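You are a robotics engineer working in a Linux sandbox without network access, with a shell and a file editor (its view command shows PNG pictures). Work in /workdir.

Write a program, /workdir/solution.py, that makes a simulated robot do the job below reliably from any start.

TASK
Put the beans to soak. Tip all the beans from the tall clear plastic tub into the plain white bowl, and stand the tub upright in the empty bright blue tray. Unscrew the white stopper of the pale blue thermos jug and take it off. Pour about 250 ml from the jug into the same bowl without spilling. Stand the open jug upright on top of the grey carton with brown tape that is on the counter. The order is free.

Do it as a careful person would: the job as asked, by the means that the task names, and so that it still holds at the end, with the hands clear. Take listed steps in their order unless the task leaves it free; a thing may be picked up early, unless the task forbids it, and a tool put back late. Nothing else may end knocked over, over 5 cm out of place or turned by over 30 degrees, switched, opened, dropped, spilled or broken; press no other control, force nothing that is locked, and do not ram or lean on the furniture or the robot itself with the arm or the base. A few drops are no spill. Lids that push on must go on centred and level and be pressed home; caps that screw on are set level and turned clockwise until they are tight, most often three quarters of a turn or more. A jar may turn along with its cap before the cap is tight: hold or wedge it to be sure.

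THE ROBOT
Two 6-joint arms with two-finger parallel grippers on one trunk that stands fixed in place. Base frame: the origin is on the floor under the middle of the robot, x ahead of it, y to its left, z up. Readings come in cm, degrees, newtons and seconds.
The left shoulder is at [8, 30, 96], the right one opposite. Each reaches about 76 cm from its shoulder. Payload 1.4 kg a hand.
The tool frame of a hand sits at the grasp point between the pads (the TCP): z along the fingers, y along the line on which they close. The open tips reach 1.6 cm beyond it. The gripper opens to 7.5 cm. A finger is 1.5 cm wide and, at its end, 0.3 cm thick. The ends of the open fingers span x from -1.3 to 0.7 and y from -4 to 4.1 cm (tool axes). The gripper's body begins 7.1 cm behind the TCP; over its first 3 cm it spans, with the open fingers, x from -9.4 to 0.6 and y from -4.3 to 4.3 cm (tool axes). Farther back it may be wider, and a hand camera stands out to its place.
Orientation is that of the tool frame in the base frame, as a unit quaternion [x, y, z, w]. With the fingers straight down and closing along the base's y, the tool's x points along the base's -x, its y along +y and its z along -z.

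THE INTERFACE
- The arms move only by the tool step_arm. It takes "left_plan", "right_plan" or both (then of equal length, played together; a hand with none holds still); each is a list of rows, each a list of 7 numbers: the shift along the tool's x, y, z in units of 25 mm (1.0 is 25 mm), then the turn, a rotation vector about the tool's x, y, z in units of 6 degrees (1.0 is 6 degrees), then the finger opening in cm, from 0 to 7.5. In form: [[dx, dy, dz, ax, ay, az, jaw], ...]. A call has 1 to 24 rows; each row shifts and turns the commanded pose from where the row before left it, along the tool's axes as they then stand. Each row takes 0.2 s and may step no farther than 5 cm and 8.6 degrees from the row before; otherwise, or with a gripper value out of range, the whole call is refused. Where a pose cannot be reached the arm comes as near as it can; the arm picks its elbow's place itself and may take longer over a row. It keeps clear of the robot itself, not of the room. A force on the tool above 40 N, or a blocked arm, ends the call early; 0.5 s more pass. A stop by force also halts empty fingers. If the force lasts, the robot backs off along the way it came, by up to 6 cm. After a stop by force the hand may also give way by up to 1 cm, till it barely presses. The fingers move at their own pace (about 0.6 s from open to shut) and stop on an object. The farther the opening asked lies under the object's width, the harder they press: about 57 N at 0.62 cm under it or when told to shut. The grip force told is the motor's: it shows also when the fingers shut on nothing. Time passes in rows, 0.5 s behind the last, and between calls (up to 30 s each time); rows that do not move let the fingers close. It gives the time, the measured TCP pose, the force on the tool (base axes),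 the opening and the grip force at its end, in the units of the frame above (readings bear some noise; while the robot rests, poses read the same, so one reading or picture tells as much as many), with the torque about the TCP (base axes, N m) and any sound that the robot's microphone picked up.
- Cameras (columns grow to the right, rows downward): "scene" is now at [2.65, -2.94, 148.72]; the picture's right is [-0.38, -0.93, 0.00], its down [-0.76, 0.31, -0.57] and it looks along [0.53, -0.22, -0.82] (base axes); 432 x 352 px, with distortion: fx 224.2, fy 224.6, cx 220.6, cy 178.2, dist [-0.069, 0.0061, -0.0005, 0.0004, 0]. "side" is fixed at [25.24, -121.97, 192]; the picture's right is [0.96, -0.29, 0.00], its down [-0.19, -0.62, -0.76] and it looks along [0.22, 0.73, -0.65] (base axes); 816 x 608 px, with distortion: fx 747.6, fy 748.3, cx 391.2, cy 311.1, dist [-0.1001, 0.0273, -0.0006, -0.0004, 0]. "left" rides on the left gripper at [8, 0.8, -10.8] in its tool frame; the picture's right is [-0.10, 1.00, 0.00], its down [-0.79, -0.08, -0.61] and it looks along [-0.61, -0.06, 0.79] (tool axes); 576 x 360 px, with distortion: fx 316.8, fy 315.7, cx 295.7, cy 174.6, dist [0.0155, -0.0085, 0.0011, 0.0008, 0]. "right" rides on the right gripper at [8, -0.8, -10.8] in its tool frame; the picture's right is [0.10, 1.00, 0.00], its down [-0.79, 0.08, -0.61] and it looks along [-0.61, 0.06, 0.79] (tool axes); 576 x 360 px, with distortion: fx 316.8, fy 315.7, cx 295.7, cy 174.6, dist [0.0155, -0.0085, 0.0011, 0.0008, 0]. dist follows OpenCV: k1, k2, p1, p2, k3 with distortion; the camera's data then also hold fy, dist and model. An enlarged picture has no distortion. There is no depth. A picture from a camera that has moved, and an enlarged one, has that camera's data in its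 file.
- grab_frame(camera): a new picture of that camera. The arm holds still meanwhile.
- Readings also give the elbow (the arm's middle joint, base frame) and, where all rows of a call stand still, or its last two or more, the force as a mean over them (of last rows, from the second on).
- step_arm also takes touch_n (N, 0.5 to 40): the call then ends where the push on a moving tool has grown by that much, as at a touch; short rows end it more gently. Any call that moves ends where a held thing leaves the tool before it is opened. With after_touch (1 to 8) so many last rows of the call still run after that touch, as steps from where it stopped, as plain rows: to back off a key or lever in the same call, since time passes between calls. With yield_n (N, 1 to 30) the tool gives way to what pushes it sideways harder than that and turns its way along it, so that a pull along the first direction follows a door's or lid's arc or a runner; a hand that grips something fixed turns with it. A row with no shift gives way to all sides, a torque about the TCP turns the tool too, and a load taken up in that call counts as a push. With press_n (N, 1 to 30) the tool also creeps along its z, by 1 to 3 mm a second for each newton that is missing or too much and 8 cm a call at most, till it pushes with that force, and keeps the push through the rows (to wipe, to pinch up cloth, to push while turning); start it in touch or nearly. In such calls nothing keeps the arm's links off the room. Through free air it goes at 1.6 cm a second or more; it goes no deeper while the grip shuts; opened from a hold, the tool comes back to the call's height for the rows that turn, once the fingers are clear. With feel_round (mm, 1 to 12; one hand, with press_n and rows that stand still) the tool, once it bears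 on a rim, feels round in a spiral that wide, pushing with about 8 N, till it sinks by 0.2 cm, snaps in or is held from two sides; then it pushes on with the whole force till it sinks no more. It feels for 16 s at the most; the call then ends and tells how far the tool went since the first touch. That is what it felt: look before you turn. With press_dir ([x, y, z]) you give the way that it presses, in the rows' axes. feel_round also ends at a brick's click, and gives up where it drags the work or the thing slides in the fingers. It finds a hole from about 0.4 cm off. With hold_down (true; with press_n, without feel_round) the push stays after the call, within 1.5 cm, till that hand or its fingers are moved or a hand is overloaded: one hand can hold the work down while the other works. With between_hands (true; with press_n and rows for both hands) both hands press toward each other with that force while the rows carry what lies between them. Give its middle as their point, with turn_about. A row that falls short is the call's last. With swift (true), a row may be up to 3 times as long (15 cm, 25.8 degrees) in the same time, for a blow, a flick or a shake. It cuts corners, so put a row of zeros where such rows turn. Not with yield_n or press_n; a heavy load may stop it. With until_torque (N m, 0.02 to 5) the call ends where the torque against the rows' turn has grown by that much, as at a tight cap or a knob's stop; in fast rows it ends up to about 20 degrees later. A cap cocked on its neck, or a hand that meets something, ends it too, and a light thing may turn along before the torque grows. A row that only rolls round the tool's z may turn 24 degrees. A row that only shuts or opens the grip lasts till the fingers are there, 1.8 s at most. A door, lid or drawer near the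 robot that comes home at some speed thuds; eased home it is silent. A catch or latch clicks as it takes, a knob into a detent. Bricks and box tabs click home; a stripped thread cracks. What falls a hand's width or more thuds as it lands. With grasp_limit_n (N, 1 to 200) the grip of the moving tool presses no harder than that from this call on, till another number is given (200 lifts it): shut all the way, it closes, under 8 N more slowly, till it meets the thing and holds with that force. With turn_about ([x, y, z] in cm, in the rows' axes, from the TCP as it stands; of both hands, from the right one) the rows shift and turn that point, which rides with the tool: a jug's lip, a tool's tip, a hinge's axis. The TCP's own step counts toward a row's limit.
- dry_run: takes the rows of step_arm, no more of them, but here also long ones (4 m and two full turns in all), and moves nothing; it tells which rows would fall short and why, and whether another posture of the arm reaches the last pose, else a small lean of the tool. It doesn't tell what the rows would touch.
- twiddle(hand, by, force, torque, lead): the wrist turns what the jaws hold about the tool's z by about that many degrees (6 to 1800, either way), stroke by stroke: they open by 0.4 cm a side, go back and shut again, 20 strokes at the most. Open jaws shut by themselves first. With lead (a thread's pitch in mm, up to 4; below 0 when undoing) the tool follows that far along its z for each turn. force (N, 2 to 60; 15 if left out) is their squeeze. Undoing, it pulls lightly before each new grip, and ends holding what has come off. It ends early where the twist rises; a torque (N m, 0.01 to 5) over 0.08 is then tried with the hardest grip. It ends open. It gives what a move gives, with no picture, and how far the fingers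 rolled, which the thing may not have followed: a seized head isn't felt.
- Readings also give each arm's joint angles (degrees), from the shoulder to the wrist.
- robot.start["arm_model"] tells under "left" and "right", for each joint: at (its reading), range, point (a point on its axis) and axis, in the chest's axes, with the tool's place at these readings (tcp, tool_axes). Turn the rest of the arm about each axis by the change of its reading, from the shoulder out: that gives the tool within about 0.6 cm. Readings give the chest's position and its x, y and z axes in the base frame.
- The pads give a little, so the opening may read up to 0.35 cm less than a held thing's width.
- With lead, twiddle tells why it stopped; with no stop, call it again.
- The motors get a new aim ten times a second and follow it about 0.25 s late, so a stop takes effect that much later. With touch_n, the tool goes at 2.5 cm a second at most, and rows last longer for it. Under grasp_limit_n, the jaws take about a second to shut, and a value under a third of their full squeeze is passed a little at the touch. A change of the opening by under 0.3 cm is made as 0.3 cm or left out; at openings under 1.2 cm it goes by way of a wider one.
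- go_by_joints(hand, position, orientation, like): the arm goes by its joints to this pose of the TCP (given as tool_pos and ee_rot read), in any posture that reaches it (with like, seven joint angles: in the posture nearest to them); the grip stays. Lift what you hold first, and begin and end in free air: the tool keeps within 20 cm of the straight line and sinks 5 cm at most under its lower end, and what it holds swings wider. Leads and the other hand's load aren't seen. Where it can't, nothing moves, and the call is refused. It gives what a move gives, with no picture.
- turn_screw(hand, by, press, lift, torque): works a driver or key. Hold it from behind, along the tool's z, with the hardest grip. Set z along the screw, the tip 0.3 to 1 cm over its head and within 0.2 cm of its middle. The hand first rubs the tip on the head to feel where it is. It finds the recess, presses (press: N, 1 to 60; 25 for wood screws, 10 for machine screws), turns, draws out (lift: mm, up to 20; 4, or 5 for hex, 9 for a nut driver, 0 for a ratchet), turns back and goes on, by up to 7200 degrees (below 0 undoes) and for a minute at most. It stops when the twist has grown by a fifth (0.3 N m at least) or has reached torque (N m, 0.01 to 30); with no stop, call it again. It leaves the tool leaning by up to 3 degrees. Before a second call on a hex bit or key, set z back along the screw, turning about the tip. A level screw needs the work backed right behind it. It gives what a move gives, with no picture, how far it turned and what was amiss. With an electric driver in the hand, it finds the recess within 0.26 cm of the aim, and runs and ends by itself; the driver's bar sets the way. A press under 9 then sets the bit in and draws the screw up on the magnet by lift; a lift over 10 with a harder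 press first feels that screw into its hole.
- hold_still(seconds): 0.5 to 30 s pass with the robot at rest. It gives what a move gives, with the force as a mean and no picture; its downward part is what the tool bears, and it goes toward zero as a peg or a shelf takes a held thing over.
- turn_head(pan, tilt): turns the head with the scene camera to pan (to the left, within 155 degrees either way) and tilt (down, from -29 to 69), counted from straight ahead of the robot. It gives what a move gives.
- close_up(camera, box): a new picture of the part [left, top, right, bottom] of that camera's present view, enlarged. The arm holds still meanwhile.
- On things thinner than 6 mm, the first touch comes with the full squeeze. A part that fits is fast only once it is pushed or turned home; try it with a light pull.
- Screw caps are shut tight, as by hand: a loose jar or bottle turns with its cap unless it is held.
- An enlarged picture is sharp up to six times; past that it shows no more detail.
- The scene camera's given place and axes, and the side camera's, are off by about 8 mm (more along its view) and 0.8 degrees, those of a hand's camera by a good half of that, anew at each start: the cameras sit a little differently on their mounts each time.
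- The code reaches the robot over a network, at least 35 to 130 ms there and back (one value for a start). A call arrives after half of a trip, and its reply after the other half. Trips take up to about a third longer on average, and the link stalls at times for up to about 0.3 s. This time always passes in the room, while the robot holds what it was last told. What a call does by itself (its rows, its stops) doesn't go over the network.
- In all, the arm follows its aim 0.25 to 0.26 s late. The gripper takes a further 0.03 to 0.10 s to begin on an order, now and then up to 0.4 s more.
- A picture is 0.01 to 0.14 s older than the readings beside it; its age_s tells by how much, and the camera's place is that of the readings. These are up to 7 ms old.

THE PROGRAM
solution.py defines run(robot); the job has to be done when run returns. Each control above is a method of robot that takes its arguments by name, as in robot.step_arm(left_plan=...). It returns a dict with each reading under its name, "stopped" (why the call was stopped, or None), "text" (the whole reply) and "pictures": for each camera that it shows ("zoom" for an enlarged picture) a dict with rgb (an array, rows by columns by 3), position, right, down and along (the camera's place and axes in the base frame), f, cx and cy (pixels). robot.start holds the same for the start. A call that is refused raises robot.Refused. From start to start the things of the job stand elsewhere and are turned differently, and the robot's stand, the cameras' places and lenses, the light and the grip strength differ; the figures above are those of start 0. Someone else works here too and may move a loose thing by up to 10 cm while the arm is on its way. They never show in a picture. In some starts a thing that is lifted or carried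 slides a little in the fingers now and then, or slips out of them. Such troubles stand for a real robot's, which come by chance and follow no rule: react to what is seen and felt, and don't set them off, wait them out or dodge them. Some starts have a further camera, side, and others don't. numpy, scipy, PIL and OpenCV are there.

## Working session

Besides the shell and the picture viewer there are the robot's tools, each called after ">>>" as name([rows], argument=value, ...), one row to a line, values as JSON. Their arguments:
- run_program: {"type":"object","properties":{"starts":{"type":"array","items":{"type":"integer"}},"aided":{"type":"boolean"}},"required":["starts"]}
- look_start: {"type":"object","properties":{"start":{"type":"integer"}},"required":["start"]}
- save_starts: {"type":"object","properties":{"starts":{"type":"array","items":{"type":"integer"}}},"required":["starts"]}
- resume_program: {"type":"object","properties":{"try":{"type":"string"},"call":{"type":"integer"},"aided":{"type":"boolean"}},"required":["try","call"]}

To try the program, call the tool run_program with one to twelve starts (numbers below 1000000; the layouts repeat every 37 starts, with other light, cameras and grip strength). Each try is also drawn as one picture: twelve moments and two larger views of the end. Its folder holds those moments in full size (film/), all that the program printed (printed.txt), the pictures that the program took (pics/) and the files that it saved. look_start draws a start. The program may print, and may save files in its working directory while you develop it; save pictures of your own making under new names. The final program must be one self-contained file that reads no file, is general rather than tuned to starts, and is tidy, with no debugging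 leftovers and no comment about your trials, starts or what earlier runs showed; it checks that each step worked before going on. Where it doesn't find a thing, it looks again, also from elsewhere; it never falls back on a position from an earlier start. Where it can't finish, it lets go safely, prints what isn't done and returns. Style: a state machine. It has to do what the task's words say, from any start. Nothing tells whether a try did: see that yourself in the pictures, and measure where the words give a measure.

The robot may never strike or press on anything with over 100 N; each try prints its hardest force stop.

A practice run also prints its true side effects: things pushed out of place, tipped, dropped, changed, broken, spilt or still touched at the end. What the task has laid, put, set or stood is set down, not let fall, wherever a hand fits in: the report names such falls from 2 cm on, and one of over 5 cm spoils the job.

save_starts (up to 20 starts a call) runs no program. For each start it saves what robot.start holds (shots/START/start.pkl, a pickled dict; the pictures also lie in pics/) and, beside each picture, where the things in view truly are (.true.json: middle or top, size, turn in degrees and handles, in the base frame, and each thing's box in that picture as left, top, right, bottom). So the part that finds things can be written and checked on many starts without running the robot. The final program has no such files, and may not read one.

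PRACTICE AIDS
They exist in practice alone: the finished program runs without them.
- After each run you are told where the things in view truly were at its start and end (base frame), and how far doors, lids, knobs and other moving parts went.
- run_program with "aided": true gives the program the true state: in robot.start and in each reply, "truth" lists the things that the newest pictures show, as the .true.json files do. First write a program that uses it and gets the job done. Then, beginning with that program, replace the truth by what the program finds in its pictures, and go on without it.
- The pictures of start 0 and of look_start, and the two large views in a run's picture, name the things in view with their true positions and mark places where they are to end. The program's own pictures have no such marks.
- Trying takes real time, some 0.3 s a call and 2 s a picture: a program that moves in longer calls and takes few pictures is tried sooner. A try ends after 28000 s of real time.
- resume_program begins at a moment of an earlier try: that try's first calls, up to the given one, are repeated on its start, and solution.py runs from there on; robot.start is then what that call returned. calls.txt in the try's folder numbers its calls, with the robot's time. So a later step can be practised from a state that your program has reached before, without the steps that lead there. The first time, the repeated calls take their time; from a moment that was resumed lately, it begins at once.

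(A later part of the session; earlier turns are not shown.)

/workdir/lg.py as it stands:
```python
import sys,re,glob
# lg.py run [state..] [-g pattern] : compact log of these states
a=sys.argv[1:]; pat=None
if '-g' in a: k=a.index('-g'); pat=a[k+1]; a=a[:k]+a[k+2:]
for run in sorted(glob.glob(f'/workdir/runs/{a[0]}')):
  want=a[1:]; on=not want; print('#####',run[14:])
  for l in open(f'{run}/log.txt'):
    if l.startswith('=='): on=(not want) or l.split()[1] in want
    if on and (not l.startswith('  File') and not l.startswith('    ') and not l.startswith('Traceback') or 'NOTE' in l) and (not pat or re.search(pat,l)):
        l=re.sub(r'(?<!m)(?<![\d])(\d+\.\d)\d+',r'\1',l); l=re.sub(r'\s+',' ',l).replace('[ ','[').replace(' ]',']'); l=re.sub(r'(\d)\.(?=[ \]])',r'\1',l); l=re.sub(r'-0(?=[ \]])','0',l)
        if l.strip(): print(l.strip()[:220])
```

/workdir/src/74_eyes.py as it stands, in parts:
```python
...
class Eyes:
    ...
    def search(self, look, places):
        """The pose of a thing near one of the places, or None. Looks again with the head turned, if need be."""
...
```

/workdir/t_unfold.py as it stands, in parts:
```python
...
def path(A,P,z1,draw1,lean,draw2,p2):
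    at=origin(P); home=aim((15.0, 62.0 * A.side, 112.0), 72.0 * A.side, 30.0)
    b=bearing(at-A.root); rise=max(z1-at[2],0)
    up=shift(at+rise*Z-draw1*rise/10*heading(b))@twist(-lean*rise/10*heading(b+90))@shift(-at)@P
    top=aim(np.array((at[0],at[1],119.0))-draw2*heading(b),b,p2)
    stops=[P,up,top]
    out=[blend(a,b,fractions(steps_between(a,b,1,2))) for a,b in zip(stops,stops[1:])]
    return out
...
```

```bash
cd /workdir && cat src/74_eyes.py; python lg.py '03*' unscrew -g rise | cut -c1-200 | head -120
```

```text
def candidates(view, look, places):
    """Poses at the places where the wide picture looks most like the thing, the best first."""
    if look.boxy:
        poses = (shift(places[:, None]) @ spin(Z, np.arange(0.0, 180.0, 10.0))).reshape(-1, 4, 4)
    else:
        poses = shift(places) @ spin(Z, bearing(view.eye - places))
    scores = np.mean([view.read(likeness(view, colour), view.pixels(carried(poses, points))).mean(-1)
                      for colour, points in look.patches.items()], 0)
    keep = np.argsort(-scores)[:2500]
    poses, scores = poses[keep], scores[keep]
    eye = vector(0.0 if look.boxy else 50.0, 0.0, view.eye[2] - COUNTER)
    scores *= 0.15 + view.match(poses, look.outline(eye), 2.0)
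    found = []
    while len(found) < 3 and scores.max() > 0.08:
        found.append(poses[np.argmax(scores)])
        scores[length(origin(poses) - origin(found[-1])) < 8.0] = 0.0
    return found


def evidence(look, eye, match):
    """How much speaks for a match: it counts for more where more of the outline is in sight."""
    return (match - 0.25) * len(look.outline(eye))


def turned_jug(view, look, pose):
    """The jug's pose turned to match its handle; the dark gap in the spout helps where the handle is hidden."""
    turns = np.arange(0.0, 360.0, 3.0)
    poses = pose @ spin(Z, turns)
    eyes = [view.eye_of(p) for p in poses]
    scores = np.array([evidence(look, e, view.match(p[None], look.outline(e), 2.0)[0]) for p, e in zip(poses, eyes)])
    near = abs(wrap(turns - turns[np.argmax(scores)])) < 35.0
    scores -= 12.0 * np.log(view.brightness(carried(poses, SPOUT_GAP)) + 20.0)
    return poses[near][np.argmax(scores[near])]


def slipped_jugs(view, arm):
    """Of the poses that the jug can swing to in the grip, those that cover the most pale blue."""
    gripped = inverse(handle_grasp(arm, np.eye(4)))
    nod, swing, slide = grid(np.arange(-75.0, 76.0, 12.5), np.arange(-90.0, 91.0, 18.0), [-3.0, 0.0, 3.0])
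    poses = (arm.pose @ about(placed(gripped, BAR), spin(Y, nod)) @ gripped @ about(BAR, spin(Z, swing))
             @ shift(scaled(slide, Z)))
    blue = cv2.resize(likeness(view, "pale blue"), None, fx=0.25, fy=0.25, interpolation=cv2.INTER_AREA)
    shapes = (view.pixels(carried(poses, skin(JUG_PROFILE, 8.0))) / 4).astype(np.int32)
    masks = (cv2.fillConvexPoly(np.zeros(blue.shape, np.uint8), cv2.convexHull(shape), 1) for shape in shapes)
    scores = np.array([np.sum(np.minimum(blue[mask > 0], 0.4) - 0.15) for mask in masks])
    ends = carried(poses, scaled([0.0, JUG_LIP[2]], Z))
    for _ in range(5):
        best = np.argmax(scores)
        yield poses[best]
        scores[length(ends - ends[best]).max(-1) < 5.0] = -np.inf


class Eyes:
    """Finds things with the head camera, and steers the hands by their own cameras."""

    def __init__(self, robot):
        self.robot = robot
        self.mounts = {camera: np.eye(4) for camera in ("scene", "left", "right")}
        self.wide = View(robot.start["pictures"]["scene"])
        self.floor_plan = None
        self.clutter = []

    # ------------------------------------------------------------ the cameras

    def take(self, camera):
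        return View(self.robot.grab_frame(camera=camera)["pictures"][camera], self.mounts[camera])

    def remount(self, camera, view, correction):
        """From now on, move the camera as the correction moves this view."""
        self.mounts[camera] = self.mounts[camera] @ inverse(view.pose) @ correction @ view.pose

    def calibrate(self, arm):
        """Find how a hand's camera sits on its mount, from the open fingers that it sees at the start."""
        view = View(self.robot.start["pictures"][arm.hand])
        seen, match = view.fit(fingers_outline, arm.pose, (1.2, 1.2, 1.2, 0.0, 0.0, 0.0))
        if match > 0.35:
            self.remount(arm.hand, view, arm.pose @ inverse(seen))

    def level(self, feet):
        """Correct the head camera by the feet of things that all stand on the counter; gives the correction."""
        eye, along = self.wide.eye, self.wide.pose[:3, 2]
        doubt = np.array([0.014, 0.014, 0.9])
        slopes = doubt * vector(feet[:, 1] - eye[1], eye[0] - feet[:, 0], along[2])
        fix = doubt * np.linalg.solve(slopes.T @ slopes + 0.4 ** 2 * np.eye(3), slopes.T @ (COUNTER - feet[:, 2]))
        correction = shift(eye + fix[2] * along) @ twist(np.degrees([fix[0], fix[1], 0.0])) @ shift(-eye)
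        self.remount("scene", self.wide, correction)
        return correction

    def glance(self):
        self.wide = self.take("scene")

    def face(self, point):
        way = point - self.wide.eye
        tilt = math.degrees(math.atan2(-way[2], length(way[:2])))
        self.robot.turn_head(pan=float(bearing(way)), tilt=min(tilt, 65.0))
        self.glance()

    def close_up(self, point, reach):
        """An enlarged picture of what lies within that reach of the point."""
        if not self.wide.shows(point, 0.8 * reach * self.wide.focal[0] / length(point - self.wide.eye)):
            self.face(point)
        rim = point + reach * np.vstack([self.wide.pose[:3, :2].T, -self.wide.pose[:3, :2].T])
        pixels = np.clip(self.wide.pixels(rim), 0, self.wide.size - 1)
        reply = self.robot.close_up(camera="scene", box=[int(v) for v in (*pixels.min(0), *pixels.max(0))])
        return View(reply["pictures"]["zoom"], self.mounts["scene"])

    # ------------------------------------------------------------ finding things

    def inspect(self, look, pose, spread):
        """The pose near the given one at which a close look shows the thing, and the match."""
        return self.close_up(placed(pose, look.middle), look.reach).fit(look.outline, pose, spread, look.middle)

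    def scan(self, look, places):
        """The best pose near any of the places, and its match."""
        spread, fits = (4.0, 4.0, 3.0, 2.0, 2.0, 8.0), [(-np.inf, None, 0.0)]
        for pose in candidates(self.wide, look, places):
            view = self.close_up(placed(pose, look.middle), look.reach)
            if look.outline in JUG_OUTLINES:
                pose = turned_jug(view, look, view.fit(bare_jug_outline, pose, spread, look.middle)[0])
            pose, match = view.fit(look.outline, pose, spread, look.middle)
            fits.append((evidence(look, view.eye_of(pose), match), pose, match))
        return max(fits, key=lambda fit: fit[0])[1:]

    def search(self, look, places):
        """The pose of a thing near one of the places, or None. Looks again with the head turned, if need be."""
        self.glance()
        for aside in (0.0, 35.0, -35.0, None):
            pose, match = self.scan(look, places)
            if match > look.least_match:
                return self.turned_by_spout(pose) if look.outline in JUG_OUTLINES else pose
            if aside is not None:
                self.face(places.mean(0) + aside * Y)
        return None

    def turned_by_spout(self, pose):
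        """The jug's pose turned to match its spout, where the handle is behind it."""
        if abs(bearing(self.wide.eye_of(pose))) > 50.0:
            return pose
        mouth, match = self.inspect(JUG_MOUTH, pose, (1.8, 1.8, 1.8, 2.0, 2.0, 22.0))
        return pose @ spin(Z, rotvec(inverse(pose) @ mouth)[2]) if match > JUG_MOUTH.least_match else pose

    def track(self, arm):
        """The pose of the jug that the hand holds by its handle, or None."""
        spread = (3.0, 3.0, 3.0, 10.0, 10.0, 6.0)
        pose, match = self.inspect(HELD_JUG, arm.held, spread)
        if match < 0.55:
            view = self.close_up(origin(arm.pose), 26.0)
            for guess in slipped_jugs(view, arm):
                other, score = view.fit(HELD_JUG.outline, guess, spread, HELD_JUG.middle)
                if score - 0.12 > match:
                    pose, match = other, score - 0.12
        turn = bearing(-placed(inverse(pose) @ arm.held, BAR))      # the handle has to be at the fingers
        return pose @ spin(Z, turn - np.clip(turn, -6.0, 6.0)) if match > HELD_JUG.least_match else None

    def standing(self, look, pose, floor=COUNTER):
        """The thing seen at that pose, moved along the line of sight until it stands on the floor."""
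        ray = placed(pose, look.middle) - self.wide.eye
        at = self.wide.eye + ray * (floor + look.middle[2] - self.wide.eye[2]) / ray[2] - look.middle
        return Thing(at, float(bearing(pose[:3, 0])))

    def sight(self, arm, pose, spread, doubt):
        """Where the hand's camera sees the thing that it expects at the pose, or None."""
        view, part = self.take(arm.hand), arm.hold
        view.eye -= arm.bias
        seen, match = view.fit(part.outline, pose, spread, part.middle, doubt)
        return seen if match > part.least_match else None

    # ------------------------------------------------------------ the rest of the counter

    def chart(self, things):
        """Note where the counter is bare or covered only by the known things, and where tall clutter stands."""
        self.face(np.mean([thing.at for thing in things.values()], 0) - 8.0 * X)
        view = self.wide
        mask = (likeness(view, "counter") > 0.1).astype(np.uint8)
        for name, thing in things.items():
            for x, y, low, high, radius, hx, hy, yaw in solids_of(name, thing):
                box = carried(shift((x, y, 0.0)) @ spin(Z, math.degrees(yaw)), corners((2 * hx, 2 * hy, 0.0), 0.0))
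                points = box[:, None] + np.vstack([ring(radius + 1.5, low), ring(radius + 1.5, high)])
                cv2.fillConvexPoly(mask, cv2.convexHull(view.pixels(points.reshape(-1, 3)).astype(np.int32)), 1)
        mask = cv2.medianBlur(mask, 5).astype(np.float32)
        self.floor_plan, self.clutter = (view, mask), []
        for way in np.arange(-75.0, 76.0, 3.0):
            feet = vector(*view.eye[:2], COUNTER) + scaled(np.arange(36.0, 110.0), heading(way))
            hidden = view.read(1.0 - mask, view.pixels(feet[:, None] + scaled(np.arange(12.0), Z))).mean(-1) > 0.9
            hidden &= (feet[:, 0] > COUNTER_EDGE + 10.0) & (feet[:, 0] < 90.0)
            if hidden.any():
                middle = feet[hidden.argmax()] + 9.0 * heading(way)
                self.clutter.append(solid(middle, COUNTER, COUNTER + 22.0, 3.5, (5.5, 0.0), way))

    def bare(self, places, radius):
        view, mask = self.floor_plan
        probes = places[:, None] + np.vstack([ring(radius, 0.0), ring(radius / 2, 0.0, 5)])
        return view.read(mask, view.pixels(probes)).min(-1) > 0.5

    # ------------------------------------------------------------ what is in the vessels

    def is_open(self, jug):
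        """Whether a good part of the jug's mouth is dark, where the stopper would be white."""
        view = self.close_up(jug.at + JUG_MOUTH.middle, 9.0)
        mouth = view.fit(mouth_outline, jug.pose, (3.0, 3.0, 0.0, 0.0, 0.0, 22.0), JUG_MOUTH.middle)[0]
        return np.mean(view.brightness(carried(mouth, disc(1.9, JUG_LIP[2]))[:, None]) < 80.0) > 0.25

    def bowl_view(self, bowl):
        """A close look at the bowl, and where its foot is in that picture."""
        look = LOOKS["bowl"]
        view = self.close_up(bowl.at + 5.0 * Z, 12.0)
        pose, match = view.fit(look.outline, bowl.pose, (2.0, 2.0, 0.0, 0.0, 0.0, 0.0), look.middle)
        if match < 0.35:
            raise Setback("the bowl is not where it was")
        return view, origin(pose)

    def water_in(self, bowl):
        """Millilitres in the bowl, from the height at which its far wall turns darker and bluer."""
        view, foot = self.bowl_view(bowl)
        step = 0.04
        heights = np.arange(BOWL_INSIDE[0][1], 7.5, step)
        radii = radius_at(BOWL_INSIDE, heights)
        ways = heading(bearing(foot - view.eye) + np.arange(-115.0, 116.0, 3.0))
        wall = foot + scaled(radii[:, None], ways) + scaled(heights[:, None], Z)
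        tones = view.read(np.log(cv2.GaussianBlur(view.rgb, (0, 0), 0.8) + 10.0), view.pixels(wall))
        red, _, blue = np.moveaxis(tones[8:] - tones[:-8], -1, 0)
        scores = (np.clip(red / 0.1, -1.0, 1.0) + np.clip((red - blue) / 0.04, -1.0, 1.0)).mean(-1) / 2
        return float(math.pi * step * np.sum(radii[:scores.argmax() + 4] ** 2)) if scores.max() > 0.35 else 0.0

    def beans_in_bowl(self, bowl):
        """Whether a dark heap lies in the white bowl."""
        view, foot = self.bowl_view(bowl)
        floor = view.brightness(foot + disc(4.0, 3.5)[:, None])
        return np.mean(floor < 0.5 * view.brightness(foot + ring(8.3, 7.4, 36))) > 0.15

    def beans_in_tub(self, tub):
        """Whether beans show in the tub, which is held with its mouth towards the head."""
        radius, height = TUB_PROFILE[-1]
        view = self.close_up(placed(tub, height * Z), 9.0)
        mouth, match = view.fit(lambda eye: hoop(radius, height, 0.3), tub, (3.5, 3.5, 3.5, 0.0, 0.0, 0.0), height * Z)
        beans = view.read(likeness(view, "beans"), view.pixels(carried(mouth, disc(radius - 0.8, height)))) > 0.3
        return match > 0.4 and beans.mean() > 0.012


##### 030_start106
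rise 0.1 holder [44 -25.8 94.2] q [70 30 62 30 137 23] jug [36.9, -20.1, 97.1] y-46 t0 stopper [34.8, -18.0, 109.3] y-7 t0
rise -0.1 holder [44 -25.7 94.3] q [69 31 58 32 138 23] jug [36.8, -20.0, 97.1] y-46 t0 stopper [34.7, -17.8, 109.5] y76 t0
rise -0.1 holder [44 -25.8 94.2] q [69 31 58 32 137 22] jug [36.9, -20.0, 97.1] y-46 t0 stopper [34.8, -17.8, 109.5] y158 t0
rise -0.0 holder [44 -25.7 94.2] q [69 32 57 33 137 23] jug [36.8, -20.0, 97.1] y-46 t0 stopper [34.8, -17.8, 109.6] y-119 t0
rise -0.1 holder [44 -25.7 94.2] q [69 31 58 32 137 23] jug [36.8, -20.0, 97.1] y-46 t0 stopper [34.8, -17.9, 109.7] y-37 t0
rise 0.0 holder [43.9 -25.7 94.2] q [69 34 51 40 137 25] jug [36.8, -20.0, 97.1] y-46 t0 stopper [34.8, -17.9, 109.8] y46 t0
rise 0.0 holder [43.9 -25.7 94.2] q [69 34 51 40 136 24] jug [36.8, -20.0, 97.1] y-46 t0 stopper [34.7, -17.8, 109.9] y128 t0
rise 2.6 holder [43.9 -25.7 94.2] q [70 35 45 42 139 25] jug [36.8, -20.0, 97.1] y-46 t0 stopper [34.6, -17.8, 112.7] y-148 t2
rise 3.0 holder [43.9 -25.7 94.2] q [68 28 56 33 127 16] jug [36.8, -20.0, 97.1] y-46 t0 stopper [34.2, -18.3, 113.0] y-160 t1
##### 030_start110
rise 0.4 holder [48.1 -2.3 94.2] q [26 0 98 32 32 -34] jug [38.0, -2.3, 97.1] y-11 t0 stopper [35.1, -1.6, 109.4] y34 t0
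rise 0.6 holder [48.1 -2.3 94.2] q [25 -1 98 32 32 -32] jug [38.0, -2.3, 97.1] y-11 t0 stopper [35.1, -1.7, 109.5] y124 t0
rise 0.6 holder [48.1 -2.3 94.2] q [25 -1 98 32 32 -32] jug [38.0, -2.3, 97.1] y-11 t0 stopper [35.1, -1.7, 109.6] y-146 t0
rise 0.7 holder [48.1 -2.3 94.2] q [25 -1 98 32 33 -33] jug [38.0, -2.3, 97.1] y-11 t0 stopper [35.0, -1.7, 109.7] y-56 t0
rise 0.8 holder [48.1 -2.4 94.2] q [25 0 94 38 34 -35] jug [38.0, -2.3, 97.1] y-11 t0 stopper [35.0, -1.7, 109.8] y34 t0
rise 0.8 holder [48.1 -2.4 94.2] q [25 0 94 38 34 -35] jug [38.0, -2.3, 97.1] y-11 t0 stopper [35.0, -1.7, 109.9] y125 t0
rise 2.2 holder [48.1 -2.4 94.2] q [25 -1 93 38 32 -35] jug [38.0, -2.3, 97.1] y-11 t0 stopper [34.8, -1.8, 111.5] y-144 t2
rise 3.4 holder [48.1 -2.4 94.2] q [28 -6 97 30 43 -23] jug [38.0, -2.3, 97.1] y-11 t0 stopper [35.2, -1.9, 112.9] y-155 t1
##### 030_start80
rise -0.2 holder [44.1 34.6 94.3] q [49 49 36 21 45 -12] jug [39.9, 27.2, 97.1] y73 t0 stopper [39.1, 24.4, 109.4] y110 t0
rise -0.0 holder [44.1 34.5 94.3] q [49 46 42 17 44 -14] jug [39.9, 27.1, 97.1] y73 t0 stopper [39.0, 24.3, 109.4] y-174 t0
rise -0.0 holder [44.1 34.6 94.3] q [49 47 39 19 45 -14] jug [39.9, 27.1, 97.1] y73 t0 stopper [39.1, 24.3, 109.5] y-98 t0
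rise -0.0 holder [44.1 34.6 94.3] q [49 49 36 21 44 -14] jug [40.0, 27.2, 97.1] y73 t0 stopper [39.2, 24.4, 109.6] y-22 t1
rise 0.0 holder [44.2 34.7 94.3] q [49 47 38 20 45 -14] jug [40.0, 27.2, 97.1] y74 t1 stopper [39.3, 24.5, 109.7] y53 t1
rise 0.0 holder [44.2 34.7 94.4] q [49 54 22 31 46 -14] jug [40.1, 27.2, 97.2] y74 t1 stopper [39.5, 24.4, 109.8] y128 t1
rise 0.0 holder [44.2 34.7 94.4] q [49 56 20 32 46 -15] jug [40.2, 27.2, 97.2] y75 t1 stopper [39.6, 24.4, 109.9] y-158 t1
rise 2.6 holder [44.2 34.7 94.4] q [49 54 21 30 45 -12] jug [40.1, 27.3, 97.1] y74 t0 stopper [39.1, 24.5, 112.5] y-83 t4
rise 2.4 holder [44.2 34.7 94.4] q [51 43 40 20 58 -8] jug [40.1, 27.3, 97.1] y74 t0 stopper [40.0, 24.4, 112.2] y-95 t3
##### 030_start83
rise 0.0 holder [47.4 27.1 94.2] q [45 39 50 25 42 -19] jug [41.0, 21.4, 97.1] y60 t0 stopper [39.5, 18.8, 109.3] y87 t0
rise -0.2 holder [47.4 26.9 94.3] q [43 41 46 29 36 -21] jug [41.0, 21.1, 97.1] y59 t0 stopper [39.5, 18.5, 109.5] y171 t0
rise -0.2 holder [47.3 26.9 94.3] q [44 39 51 26 40 -18] jug [40.9, 21.1, 97.1] y59 t0 stopper [39.3, 18.5, 109.5] y-106 t0
rise -0.1 holder [47.3 26.9 94.2] q [44 39 49 27 39 -19] jug [40.9, 21.1, 97.1] y59 t0 stopper [39.4, 18.6, 109.6] y-24 t0
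rise -0.2 holder [47.3 26.9 94.2] q [44 39 49 27 40 -19] jug [40.9, 21.1, 97.1] y59 t0 stopper [39.4, 18.6, 109.7] y58 t0
rise -0.1 holder [47.3 26.9 94.2] q [44 44 38 37 40 -21] jug [40.9, 21.1, 97.1] y59 t0 stopper [39.5, 18.6, 109.8] y141 t0
rise -0.1 holder [47.3 27 94.2] q [43 43 38 37 39 -21] jug [41.0, 21.2, 97.1] y60 t1 stopper [39.6, 18.7, 109.9] y-137 t1
rise 2.7 holder [47.3 26.9 94.2] q [43 43 36 38 38 -21] jug [40.9, 21.1, 97.1] y59 t0 stopper [39.3, 18.7, 112.9] y-54 t1
rise 2.8 holder [47.3 26.9 94.2] q [45 33 52 25 50 -13] jug [40.9, 21.1, 97.1] y59 t0 stopper [39.9, 18.6, 113.0] y-66 t1
##### 030_start84
##### 030_start86
rise -0.3 holder [57 6.9 94.2] q [24 19 72 36 37 -33] jug [47.9, 1.2, 97.1] y34 t0 stopper [45.5, -0.4, 109.4] y79 t1
rise 0.0 holder [57 6.9 94.2] q [23 18 74 34 36 -33] jug [48.0, 1.2, 97.2] y35 t1 stopper [45.9, -0.6, 109.6] y170 t1
rise 0.1 holder [57.1 7 94.2] q [23 19 72 36 36 -35] jug [48.1, 1.2, 97.2] y36 t1 stopper [46.0, -0.5, 109.7] y-100 t1
rise 0.1 holder [57.2 7.1 94.1] q [22 19 72 36 36 -35] jug [48.2, 1.2, 97.2] y36 t2 stopper [46.1, -0.5, 109.8] y-10 t2
rise 0.2 holder [57.2 7.1 94.1] q [22 22 65 43 38 -35] jug [48.5, 1.1, 97.3] y38 t3 stopper [46.8, -0.7, 110.0] y80 t3
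rise 0.1 holder [57.2 7.1 94.1] q [22 24 61 46 36 -36] jug [48.7, 1.0, 97.3] y39 t4 stopper [47.2, -1.0, 110.2] y168 t4
rise 2.5 holder [57.1 7 94.2] q [21 23 61 44 34 -33] jug [48.2, 1.2, 97.1] y37 t0 stopper [46.8, -1.0, 112.5] y-103 t5
rise 3.2 holder [57.1 7 94.2] q [23 16 70 34 45 -22] jug [48.2, 1.2, 97.1] y37 t0 stopper [47.3, -1.1, 112.8] y-114 t4
##### 030_start87
rise -0.3 holder [59 10.8 94.5] q [23 37 48 39 39 -28] jug [53.5, 3.9, 97.1] y63 t0 stopper [52.1, 1.2, 109.3] y107 t0
rise -0.6 holder [59 10.7 94.5] q [23 35 51 38 40 -29] jug [53.3, 3.7, 97.1] y62 t0 stopper [52.0, 1.1, 109.5] y-161 t0
rise -0.6 holder [59 10.7 94.5] q [23 36 49 40 40 -29] jug [53.3, 3.7, 97.1] y62 t0 stopper [52.0, 1.1, 109.6] y-70 t0
rise -0.6 holder [59 10.7 94.5] q [23 35 50 40 40 -29] jug [53.3, 3.7, 97.1] y62 t0 stopper [52.0, 1.1, 109.7] y20 t0
rise -0.5 holder [59 10.7 94.5] q [23 41 37 50 42 -29] jug [53.5, 3.7, 97.2] y63 t1 stopper [52.5, 1.0, 109.9] y111 t1
rise -0.5 holder [59 10.7 94.5] q [23 43 35 51 42 -30] jug [53.6, 3.7, 97.2] y64 t2 stopper [52.7, 1.0, 110.0] y-160 t2
rise 2.5 holder [59 10.8 94.5] q [22 46 22 55 38 -28] jug [53.5, 3.8, 97.1] y63 t0 stopper [52.7, 0.9, 113.1] y-70 t3
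rise 2.8 holder [59 10.8 94.5] q [24 35 43 40 49 -19] jug [53.5, 3.8, 97.1] y63 t0 stopper [53.2, 0.6, 113.1] y-81 t2
##### 030_start89
rise 0.3 holder [49.4 28.8 94.4] q [43 37 59 10 38 -12] jug [42.4, 21.7, 97.1] y53 t0 stopper [40.6, 19.3, 109.3] y94 t0
rise 0.1 holder [49.4 28.8 94.4] q [42 37 58 12 38 -12] jug [42.4, 21.7, 97.1] y53 t0 stopper [40.6, 19.3, 109.4] y177 t0
rise 0.2 holder [49.4 28.8 94.4] q [42 37 59 11 39 -11] jug [42.4, 21.7, 97.1] y53 t0 stopper [40.6, 19.3, 109.5] y-101 t0
rise 0.2 holder [49.4 28.8 94.5] q [42 36 60 10 39 -11] jug [42.4, 21.7, 97.1] y53 t0 stopper [40.5, 19.3, 109.6] y-19 t0
rise 0.2 holder [49.4 28.8 94.4] q [42 37 59 11 38 -12] jug [42.4, 21.6, 97.1] y53 t0 stopper [40.5, 19.3, 109.7] y63 t0
rise 0.3 holder [49.4 28.8 94.4] q [42 39 53 19 39 -13] jug [42.3, 21.6, 97.1] y53 t0 stopper [40.5, 19.3, 109.8] y145 t0
rise 0.3 holder [49.4 28.8 94.4] q [42 38 53 19 38 -14] jug [42.3, 21.6, 97.1] y53 t0 stopper [40.6, 19.3, 109.9] y-132 t0
rise 2.6 holder [49.4 28.8 94.4] q [42 38 51 18 37 -13] jug [42.3, 21.6, 97.1] y53 t0 stopper [40.3, 19.3, 112.5] y-49 t2
rise 2.7 holder [49.4 28.8 94.4] q [44 32 61 11 50 -8] jug [42.3, 21.6, 97.1] y53 t0 stopper [41.0, 19.2, 112.5] y-61 t2
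##### 030_start90
rise -0.2 holder [57.7 22.8 94.1] q [36 38 55 14 41 -14] jug [50.2, 16.6, 97.1] y54 t0 stopper [48.5, 14.2, 109.4] y89 t0
rise -0.1 holder [57.7 22.9 94.1] q [35 41 50 16 39 -16] jug [50.4, 16.5, 97.2] y55 t1 stopper [48.9, 14.1, 109.5] y173 t1
rise -0.1 holder [57.7 22.9 94.1] q [34 41 48 18 38 -16] jug [50.5, 16.6, 97.2] y56 t1 stopper [49.1, 14.2, 109.6] y-104 t1
rise -0.1 holder [57.8 23 94] q [35 41 47 18 40 -16] jug [50.5, 16.6, 97.2] y56 t1 stopper [49.1, 14.2, 109.7] y-22 t1
rise -0.0 holder [57.8 23 94] q [35 45 40 22 38 -15] jug [50.7, 16.6, 97.2] y57 t2 stopper [49.4, 14.2, 109.9] y62 t2
rise 0.5 holder [57.8 23.1 94.1] q [35 50 29 30 40 -16] jug [51.0, 16.5, 97.3] y59 t3 stopper [50.0, 14.1, 110.0] y144 t3
rise 0.0 holder [57.8 22.8 94.2] q [35 52 28 28 38 -15] jug [50.9, 16.2, 97.3] y59 t2 stopper [49.9, 13.4, 110.1] y-132 t2
rise 2.7 holder [57.7 22.9 94.1] q [35 43 39 24 40 -13] jug [50.7, 16.4, 97.1] y58 t0 stopper [48.5, 14.7, 112.8] y-50 t3
rise 2.6 holder [57.7 22.9 94.1] q [38 36 51 17 53 -9] jug [50.7, 16.4, 97.1] y58 t0 stopper [49.1, 14.5, 112.4] y-62 t4
##### 030_start91
rise -0.0 holder [59.1 17 94.2] q [32 41 45 29 41 -20] jug [52.5, 12.3, 97.1] y44 t1 stopper [50.5, 10.4, 109.4] y83 t1
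rise 0.2 holder [59.1 17 94.2] q [31 39 48 26 40 -21] jug [52.6, 12.4, 97.1] y44 t1 stopper [50.6, 10.4, 109.5] y167 t1
rise 0.3 holder [59.2 17.1 94.2] q [31 41 44 29 40 -21] jug [52.7, 12.4, 97.2] y45 t1 stopper [50.7, 10.4, 109.6] y-109 t1
rise 0.3 holder [59.2 17.2 94.2] q [31 42 42 31 40 -21] jug [52.7, 12.5, 97.2] y45 t1 stopper [50.9, 10.5, 109.7] y-26 t1
rise 0.3 holder [59.2 17.2 94.2] q [31 41 44 29 40 -20] jug [52.8, 12.5, 97.2] y45 t1 stopper [50.9, 10.5, 109.8] y56 t1
rise 0.4 holder [59.3 17.3 94.2] q [31 46 32 39 42 -22] jug [52.9, 12.6, 97.2] y46 t2 stopper [51.1, 10.6, 110.0] y137 t2
rise 1.1 holder [59.4 17.4 94.1] q [31 48 28 41 41 -22] jug [53.0, 12.6, 97.2] y46 t2 stopper [51.4, 10.6, 110.1] y-140 t2
rise 3.5 holder [59.3 17.2 94.3] q [31 51 20 41 39 -20] jug [52.7, 12.6, 97.1] y44 t0 stopper [51.3, 10.3, 112.7] y-58 t2
rise 2.7 holder [59.3 17.2 94.3] q [33 39 42 29 53 -12] jug [52.7, 12.6, 97.1] y44 t0 stopper [51.9, 10.1, 112.3] y-70 t4
##### 030_start92
rise 0.0 holder [45.6 22.7 94.6] q [37 35 50 40 39 -29] jug [42.7, 14.8, 97.1] y82 t0 stopper [42.3, 11.9, 109.4] y127 t0
rise 0.4 holder [45.6 22.7 94.6] q [37 34 52 37 39 -30] jug [42.8, 14.9, 97.1] y82 t0 stopper [42.4, 11.9, 109.5] y-141 t0
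rise 0.3 holder [45.6 22.8 94.6] q [37 35 49 40 39 -30] jug [42.9, 14.9, 97.1] y82 t1 stopper [42.6, 12.1, 109.6] y-50 t1
rise 0.4 holder [45.6 22.8 94.5] q [37 36 49 38 38 -31] jug [42.9, 15.0, 97.2] y83 t1 stopper [42.8, 12.2, 109.8] y43 t1
rise 0.4 holder [45.6 22.8 94.5] q [37 46 27 54 40 -30] jug [43.2, 15.0, 97.2] y84 t2 stopper [43.2, 12.3, 109.9] y132 t2
rise 0.5 holder [45.6 22.8 94.5] q [37 46 29 52 39 -31] jug [43.4, 15.0, 97.3] y86 t3 stopper [43.8, 12.5, 110.2] y-137 t3
rise 2.4 holder [45.6 22.7 94.6] q [36 48 21 56 37 -29] jug [43.0, 14.9, 97.1] y84 t0 stopper [43.2, 12.2, 111.9] y-48 t3
rise 2.8 holder [45.6 22.7 94.6] q [38 36 42 41 48 -19] jug [43.0, 14.9, 97.1] y84 t0 stopper [44.0, 12.3, 112.3] y-60 t4
##### 030_start93
rise 0.3 holder [47.6 25.6 94.8] q [39 39 50 30 34 -23] jug [42.9, 17.9, 97.1] y65 t0 stopper [41.7, 15.2, 109.4] y110 t0
rise 0.1 holder [47.6 25.4 95] q [39 36 54 27 35 -21] jug [42.8, 17.7, 97.2] y64 t1 stopper [41.3, 15.0, 109.5] y-160 t1
rise 0.1 holder [47.5 25.4 94.9] q [39 38 51 29 34 -21] jug [42.8, 17.7, 97.1] y64 t0 stopper [41.4, 15.0, 109.6] y-69 t0
rise 0.2 holder [47.5 25.3 95] q [39 37 50 29 35 -16] jug [42.6, 17.6, 97.2] y63 t1 stopper [41.0, 15.0, 109.8] y20 t1
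rise 0.1 holder [47.5 25.4 94.8] q [39 39 45 36 36 -24] jug [42.7, 17.6, 97.1] y64 t0 stopper [41.4, 15.0, 109.8] y110 t0
rise 0.2 holder [47.5 25.4 94.8] q [39 40 43 38 36 -24] jug [42.7, 17.6, 97.1] y64 t0 stopper [41.4, 15.0, 109.9] y-160 t0
rise 2.7 holder [47.5 25.4 94.8] q [38 39 41 37 34 -24] jug [42.7, 17.7, 97.1] y64 t0 stopper [41.3, 15.0, 112.6] y-68 t2
rise 3.0 holder [47.5 25.4 94.8] q [40 31 55 26 46 -15] jug [42.7, 17.7, 97.1] y64 t0 stopper [41.9, 14.8, 112.9] y-79 t2
##### 031_start110Traceback (most recent call last):
  File "/workdir/lg.py", line 7, in <module>
    for l in open(f'{run}/log.txt'):
             ~~~~^^^^^^^^^^^^^^^^^^
FileNotFoundError: [Errno 2] No such file or directory: '/workdir/runs/031_start110/log.txt'
```

```bash
cd /workdir && cat lg.py; cat > /tmp/r.py <<'E'
import glob,re,os,sys
for run in sorted(glob.glob('/workdir/runs/'+sys.argv[1])):
    p=run+'/log.txt'
    if not os.path.exists(p): continue
    out=[]
    for l in open(p):
        m=re.search(r'rise (-?[\d.]+) holder.*q \[(.*?)\] jug.*stopper \[.*?, .*?, ([\d.]+)\]',l)
        if m: out.append((float(m[1]),int(m[2].split()[2]),float(m[3])))
    if out:
        thr=[o[0] for o in out if o[2]<110.4]
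        fr=[o for o in out if o[2]>=110.4]
        print(os.path.basename(run), len(out),'thr max %.1f min %.1f'%(max(thr),min(thr)) if thr else '', 'last thr %.1f'%thr[-1] if thr else '', ' '.join('%.1f(q%d z%.1f)'%o for o in fr[:5]))
E
python /tmp/r.py '0[23]*'
```

```text
import sys,re,glob
# lg.py run [state..] [-g pattern] : compact log of these states
a=sys.argv[1:]; pat=None
if '-g' in a: k=a.index('-g'); pat=a[k+1]; a=a[:k]+a[k+2:]
for run in sorted(glob.glob(f'/workdir/runs/{a[0]}')):
  want=a[1:]; on=not want; print('#####',run[14:])
  for l in open(f'{run}/log.txt'):
    if l.startswith('=='): on=(not want) or l.split()[1] in want
    if on and (not l.startswith('  File') and not l.startswith('    ') and not l.startswith('Traceback') or 'NOTE' in l) and (not pat or re.search(pat,l)):
        l=re.sub(r'(?<!m)(?<![\d])(\d+\.\d)\d+',r'\1',l); l=re.sub(r'\s+',' ',l).replace('[ ','[').replace(' ]',']'); l=re.sub(r'(\d)\.(?=[ \]])',r'\1',l); l=re.sub(r'-0(?=[ \]])','0',l)
        if l.strip(): print(l.strip()[:220])Traceback (most recent call last):
  File "/tmp/r.py", line 8, in <module>
    if m: out.append((float(m[1]),int(m[2].split()[2]),float(m[3])))
                                  ~~~^^^^^^^^^^^^^^^^^
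ValueError: invalid literal for int() with base 10: '95.'
```

```bash
cd /workdir && sed -i 's/int(m\[2\].split()\[2\])/float(m[2].split()[2])/' /tmp/r.py && python /tmp/r.py '0[23]*' | cut -c1-170; python lg.py '034_start59' unscrew | cut -c1-190 | sed -n '1,200p' | grep -n -E "rise|NOTE|grip|==" | head -40; cat src/96_aided.py
```

```text
020_start0 8 thr max 0.3 min -0.1 last thr -0.0 2.2(q90 z112.4) 3.4(q94 z113.6)
020_start1 8 thr max -0.0 min -0.4 last thr -0.2 2.4(q41 z112.6) 3.1(q56 z113.0)
020_start11 10 thr max -0.0 min -0.1 last thr -0.0 2.7(q26 z112.9) 2.5(q40 z112.4)
020_start14 9 thr max 0.2 min -1.8 last thr -1.8 1.6(q25 z111.5) 2.7(q47 z112.3)
020_start2 8 thr max -0.5 min -0.8 last thr -0.6 2.5(q63 z113.3) 3.3(q70 z113.7)
020_start29 8 thr max 0.9 min -0.6 last thr 0.9 3.2(q30 z113.4) 3.6(q48 z113.5)
020_start3 8 thr max -0.4 min -0.6 last thr -0.5 2.6(q54 z113.2) 3.1(q66 z113.3)
020_start4 8 thr max 0.3 min 0.1 last thr 0.3 2.5(q43 z112.3) 2.9(q55 z112.7)
020_start5 11 thr max 1.9 min -0.8 last thr -0.4 3.7(q20 z112.4) 2.7(q23 z112.9)
020_start7 10 thr max 3.3 min -0.7 last thr 3.3 2.5(q46 z113.0)
020_start8 8 thr max 0.2 min -0.0 last thr 0.2 2.5(q71 z112.3) 3.2(q79 z113.0)
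030_start106 9 thr max 0.1 min -0.1 last thr 0.0 2.6(q45 z112.7) 3.0(q56 z113.0)
030_start110 8 thr max 0.8 min 0.4 last thr 0.8 2.2(q93 z111.5) 3.4(q97 z112.9)
030_start80 9 thr max -0.0 min -0.2 last thr 0.0 2.6(q21 z112.5) 2.4(q40 z112.2)
030_start83 9 thr max 0.0 min -0.2 last thr -0.1 2.7(q36 z112.9) 2.8(q52 z113.0)
030_start86 8 thr max 0.2 min -0.3 last thr 0.1 2.5(q61 z112.5) 3.2(q70 z112.8)
030_start87 8 thr max -0.3 min -0.6 last thr -0.5 2.5(q22 z113.1) 2.8(q43 z113.1)
030_start89 9 thr max 0.3 min 0.1 last thr 0.3 2.6(q51 z112.5) 2.7(q61 z112.5)
030_start90 9 thr max 0.5 min -0.2 last thr 0.0 2.7(q39 z112.8) 2.6(q51 z112.4)
030_start91 9 thr max 1.1 min -0.0 last thr 1.1 3.5(q20 z112.7) 2.7(q42 z112.3)
030_start92 8 thr max 0.5 min 0.0 last thr 0.5 2.4(q21 z111.9) 2.8(q42 z112.3)
030_start93 8 thr max 0.3 min 0.1 last thr 0.2 2.7(q41 z112.6) 3.0(q55 z112.9)
034_start57 9 thr max -0.0 min -0.1 last thr -0.0 2.4(q20 z112.5) 2.5(q38 z112.4)
034_start59 14 thr max -0.0 min -0.6 last thr -0.2 2.6(q20 z112.1) 2.2(q39 z111.9) 1.6(q23 z112.0) 2.3(q36 z112.6) 2.0(q20 z112.1)
034_start61 9 thr max 0.4 min 0.2 last thr 0.4 2.6(q45 z112.1) 2.5(q54 z112.2)
034_start62 8 thr max 0.5 min 0.1 last thr 0.5 2.7(q40 z112.4) 2.6(q53 z112.1)
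034_start63 13 thr max 2.1 min -1.4 last thr 0.4 2.2(q21 z111.4) 2.1(q21 z111.7) 3.5(q22 z111.7) 2.7(q21 z112.4)
034_start64 9 thr max 0.2 min -0.0 last thr 0.2 2.5(q43 z112.4) 2.6(q55 z112.4)
034_start65 8 thr max 0.7 min -0.2 last thr 0.2 2.7(q22 z112.3) 2.9(q44 z112.3)
034_start67 9 thr max 0.1 min -0.1 last thr 0.1 2.5(q23 z112.6) 2.5(q42 z112.4)
034_start68 8 thr max 0.4 min 0.3 last thr 0.4 2.8(q36 z112.5) 2.8(q51 z112.4)
034_start71 8 thr max 0.7 min -0.0 last thr 0.7 2.3(q67 z111.6) 3.1(q75 z112.4)
034_start72 8 thr max 0.1 min -0.1 last thr 0.1 2.6(q35 z112.7) 2.8(q51 z112.7)
2:== unscrew 119 t122 real 286
15:rise -0.0 holder [50.9 24.1 94.5] q [36 45 37 35 35 -23] jug [46.4, 17.0, 97.1] y70 t0 stopper [45.4, 14.1, 109.4] y116 t0
29:rise -0.1 holder [50.8 24 94.5] q [36 42 43 32 36 -22] jug [46.3, 16.8, 97.1] y70 t0 stopper [45.2, 14.0, 109.5] y-153 t0
43:rise -0.2 holder [50.8 24 94.5] q [36 42 43 31 36 -22] jug [46.3, 16.9, 97.1] y70 t0 stopper [45.2, 14.1, 109.6] y-62 t0
57:rise -0.1 holder [50.8 24.1 94.5] q [36 44 39 34 36 -22] jug [46.3, 16.9, 97.1] y70 t0 stopper [45.3, 14.1, 109.7] y29 t0
71:rise -0.6 holder [50.8 24.1 94.5] q [36 51 24 46 37 -24] jug [46.4, 16.9, 97.2] y71 t1 stopper [45.6, 14.2, 109.8] y119 t1
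85:rise -0.2 holder [50.8 24.1 94.4] q [36 51 24 46 38 -24] jug [46.5, 17.0, 97.2] y71 t1 stopper [45.8, 14.2, 110.0] y-151 t1
102:rise 2.6 holder [50.9 24.1 94.5] q [36 51 20 46 35 -21] jug [46.4, 16.9, 97.1] y71 t0 stopper [45.1, 14.2, 112.1] y-59 t0
104:rise 2.2 holder [50.9 24.1 94.5] q [38 41 39 32 47 -14] jug [46.4, 16.9, 97.1] y71 t0 stopper [46.0, 14.3, 111.9] y-71 t2
122:rise 1.6 holder [50.9 24.1 94.5] q [35 50 23 43 35 -21] jug [46.4, 17.0, 97.1] y71 t0 stopper [46.0, 13.0, 112.0] y22 t35
124:rise 2.3 holder [50.9 24.1 94.5] q [37 43 36 33 47 -15] jug [46.4, 17.0, 97.1] y71 t0 stopper [46.9, 13.2, 112.6] y12 t34
141:rise 2.0 holder [50.9 24.1 94.5] q [35 52 20 45 35 -24] jug [46.5, 17.0, 97.1] y71 t0 stopper [46.6, 12.5, 112.1] y133 t47
143:rise 2.3 holder [50.9 24.1 94.5] q [37 42 40 31 46 -16] jug [46.5, 17.0, 97.1] y71 t0 stopper [47.0, 12.8, 112.4] y122 t46
152:== unscrew 331 t393 real 1000
178:rise 2.5 holder [50 24.4 94] q [36 49 23 44 36 -22] jug [46.4, 16.9, 97.1] y71 t0 stopper [45.2, 13.4, 113.2] y-168 t31
180:rise 2.4 holder [50 24.4 94] q [38 37 46 29 48 -15] jug [46.4, 16.9, 97.1] y71 t0 stopper [45.7, 13.4, 112.6] y-179 t30
200:!! SETBACK unscrew Setback('the right hand has no good grip')


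import pickle, traceback, time, os, re
np.set_printoptions(precision=1, suppress=True, linewidth=220)
LOG = open('log.txt', 'w', buffering=1)
def say(*a): print(*a, file=LOG)
JOB = []; LAST = {'T': {}}; SEEN = {}; KINDS = set()
def tr(r): return {t['name']: t for t in r.get('truth') or []}
TRUE = {'jug': 'thermos jug', 'tub': 'bean tub', 'bowl': 'noodle bowl', 'tray': 'blue tray', 'carton': 'spare straw carton'}
def brief(*names):
    return ' '.join(f"{n.split()[-1]} {t.get('centre', t.get('top'))} y{t.get('yaw', 0):.0f} t{t.get('tilt', 0)}" for n, t in LAST['T'].items() if n in names)
def keep(tag, **extra):
    keep.n = getattr(keep, 'n', 0) + 1
    os.makedirs('data', exist_ok=True)
    r = LAST['pic']; cam, pic = next(iter(r['pictures'].items())); pic = dict(pic); rgb = pic.pop('rgb')
    pic['png'] = cv2.imencode('.png', rgb)[1].tobytes()
    job = JOB[0]
    pickle.dump(dict(tag=tag, pic=pic, truth=r.get('truth'), mount=job.eyes.mounts[LAST['cam']], t=LAST.get('t'), clutter=job.eyes.clutter,
                     arms={a.hand: dict(pose=a.pose, bias=a.bias, opening=a.opening, load=a.load.pose, weight=a.load.weight) for a in job.arms},
                     things={n: (t.at, t.yaw) for n, t in job.things.items()}, **extra), open(f'data/{keep.n:03d}_{tag}.pkl', 'wb'))
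    return keep.n
class Spy:
    def __init__(self, robot): self.robot = robot; self.start = robot.start; self.Refused = robot.Refused; self.n = 0
    def __getattr__(self, name):
        f = getattr(self.robot, name)
        def call(**kw):
            r = f(**kw); self.n += 1; LAST['n'] = self.n
            if 't' in r: LAST['t'] = r['t']
            if name in ('grab_frame', 'close_up'): LAST.update(pic=r, cam=kw['camera'])
            if r.get('truth'): LAST['T'] = tr(r)
            busy = {a.load.name for a in JOB[0].arms} | {a.hold.thing for a in JOB[0].arms if a.hold and a.jaw == 0}
            for n, t in tr(r).items():
                at = np.array(t.get('centre', t.get('top')), float); key = {v: k for k, v in TRUE.items()}.get(n, n)
                if key in busy or 'stopper' in n: SEEN.pop(n, None); continue
                if n in SEEN and length(SEEN[n] - at) > 0.5 and 'centre' in t and 'size' in t: say('     MOVED', self.n, n, SEEN[n], '->', at, 't', t.get('tilt')); SEEN[n] = at
                SEEN.setdefault(n, at)
            if name in ('step_arm', 'go_by_joints', 'hold_still'):
                for l in r.get('text', '').split('\n'):
                    if l.strip() and not re.match(r'(t|left_|right_|chest|head pan|truth|camera|picture|scene|side|left|right)\S*( \S+){0,2}:', l):
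                        k = re.sub(r'[-\d.]+', '', l)[:40]
                        if k not in KINDS or re.search('short|clear|sound|thud|stop|left the|slip|slid', l): say('     NOTE', self.n, name, l[:260])
                        KINDS.add(k)
                notes = [(k, r[k]) for k in r if 'reach' in k or 'sound' in k or 'heard' in k or 'clear' in k or 'micro' in k]
                if notes: say('     NOTE', self.n, name, notes)
            return r
        return call
DEPTH = [0]
def logged(name):
    f = getattr(Arm, name)
    def g(self, *a, **k):
        DEPTH[0] += 1
        try: return f(self, *a, **k)
        finally:
            DEPTH[0] -= 1
            if not DEPTH[0]:
                say(f" [{LAST.get('n')} {LAST.get('t', 0):.0f}] {self.hand[0]} {name} at {origin(self.pose)} err {origin(self.pose) - origin(self.goal)} {np.round(rotvec(self.pose @ inverse(self.goal)))} W {self.load.weight:.1f} op {self.opening} F {self.squeeze:.0f}")
    setattr(Arm, name, g)
for _n in ('hop', 'follow', 'glide', 'travel', 'settle', 'relax', 'set_jaw', 'lift', 'weigh', 'land', 'unfold', 'release'): logged(_n)
_fit = View.fit
def fit(self, model, pose, *a, **k):
    out = _fit(self, model, pose, *a, **k); LAST['fit'] = out; p, m = out
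    name = {jug_outline: 'jug', open_jug_outline: 'jug', held_jug_outline: 'jug', mouth_outline: 'jug', tub_top_outline: 'tub', tub_outline: 'tub', bowl_outline: 'bowl', tray_outline: 'tray', carton_outline: 'carton'}.get(model)
    if name and LAST.get('cam') == 'scene' and not LAST.get('quiet'):
        th = things_from(LAST['T']).get(name); n = keep('zoom_' + name, guess=pose, seen=p, match=m, model=model.__name__)
        say(f'   #{n} inspect {model.__name__[:-8]} m{m:.2f} {origin(p)} y{bearing(p[:3, 0]):.0f} t{tilt_of(p):.1f} guess {origin(p) - origin(pose)} t{tilt_of(pose):.1f} true', f'{th.at} y{th.yaw:.0f} t{LAST["T"][TRUE[name]].get("tilt")}' if th else '')
    return out
View.fit = fit
_standing = Eyes.standing
def standing(self, look, pose, floor=COUNTER):
    out = _standing(self, look, pose, floor); say('   standing', look.outline.__name__[:-8], out.at, round(out.yaw)); return out
Eyes.standing = standing
_sight = Eyes.sight
def sight(self, arm, pose, *a):
    part = arm.hold; name = {top_outline: 'knob', handle_outline: 'handle', tub_outline: 'tub'}[part.outline]
    out = _sight(self, arm, pose, *a)
    p, m = LAST['fit']; n = keep(f'{arm.hand}_{name}', guess=pose, seen=p, match=m)
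    R = spin(Z, -yaw_of(arm.pose))[:3, :3]
    say(f'   #{n} sight {name} m{m:.2f} off {R @ (placed(p, part.middle) - placed(pose, part.middle))} rot {np.round(R @ rotvec(p @ inverse(pose)))} bias {arm.bias}', brief(TRUE[part.thing], 'thermos stopper'))
    return out
Eyes.sight = sight
_glance = Eyes.glance
def glance(self):
    _glance(self); keep('wide')
Eyes.glance = glance
def told(name):
    f = getattr(Eyes, name)
    def g(self, x):
        LAST['quiet'] = True; out = None
        try:
            out = f(self, x); return out
        finally:
            LAST['quiet'] = False; h = JOB[0].holder
            say(f'   #{keep(name, seen=LAST["fit"][0])} {name} {out if not isinstance(out, float) else round(out)} m{LAST["fit"][1]:.2f} tilt {tilt_of(h.goal @ h.load.pose):.1f}/{tilt_of(h.held):.1f}', brief('thermos jug') if name == 'water_in' else '')
    setattr(Eyes, name, g)
for _n in ('is_open', 'water_in', 'beans_in_bowl', 'beans_in_tub'): told(_n)
_rise = Job.stopper_rise
def stopper_rise(self, anchor):
    out = _rise(self, anchor); say(f'   rise {out:.1f} holder {origin(self.holder.pose)} q {np.round(self.turner.solve(self.turner.pose))}', brief('thermos jug', 'thermos stopper')); return out
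Job.stopper_rise = stopper_rise
def state_logged(name):
    f = getattr(Job, name)
    def g(self):
        say('==', name, LAST.get('n'), 't%.0f' % LAST.get('t', 0), 'real %.0f' % (time.time() - T0))
        try: return f(self)
        except Exception as e: say('!! SETBACK', name, repr(e)); raise
    g.__name__ = name; setattr(Job, name, g)
for _n in 'unfold survey review recover let_go turn_jug hold_jug unscrew stow_stopper lift_jug pour_water place_jug take_tub tip_beans check_beans place_tub'.split(): state_logged(_n)
T0 = time.time()
def run(robot):
    job = Job(Spy(robot)); JOB.append(job)
    try: job.run(); say('== end', LAST.get('n'), 't%.0f' % LAST.get('t', 0), job.done)
    except Exception:
        say(traceback.format_exc()); print(traceback.format_exc()[-300:])
```

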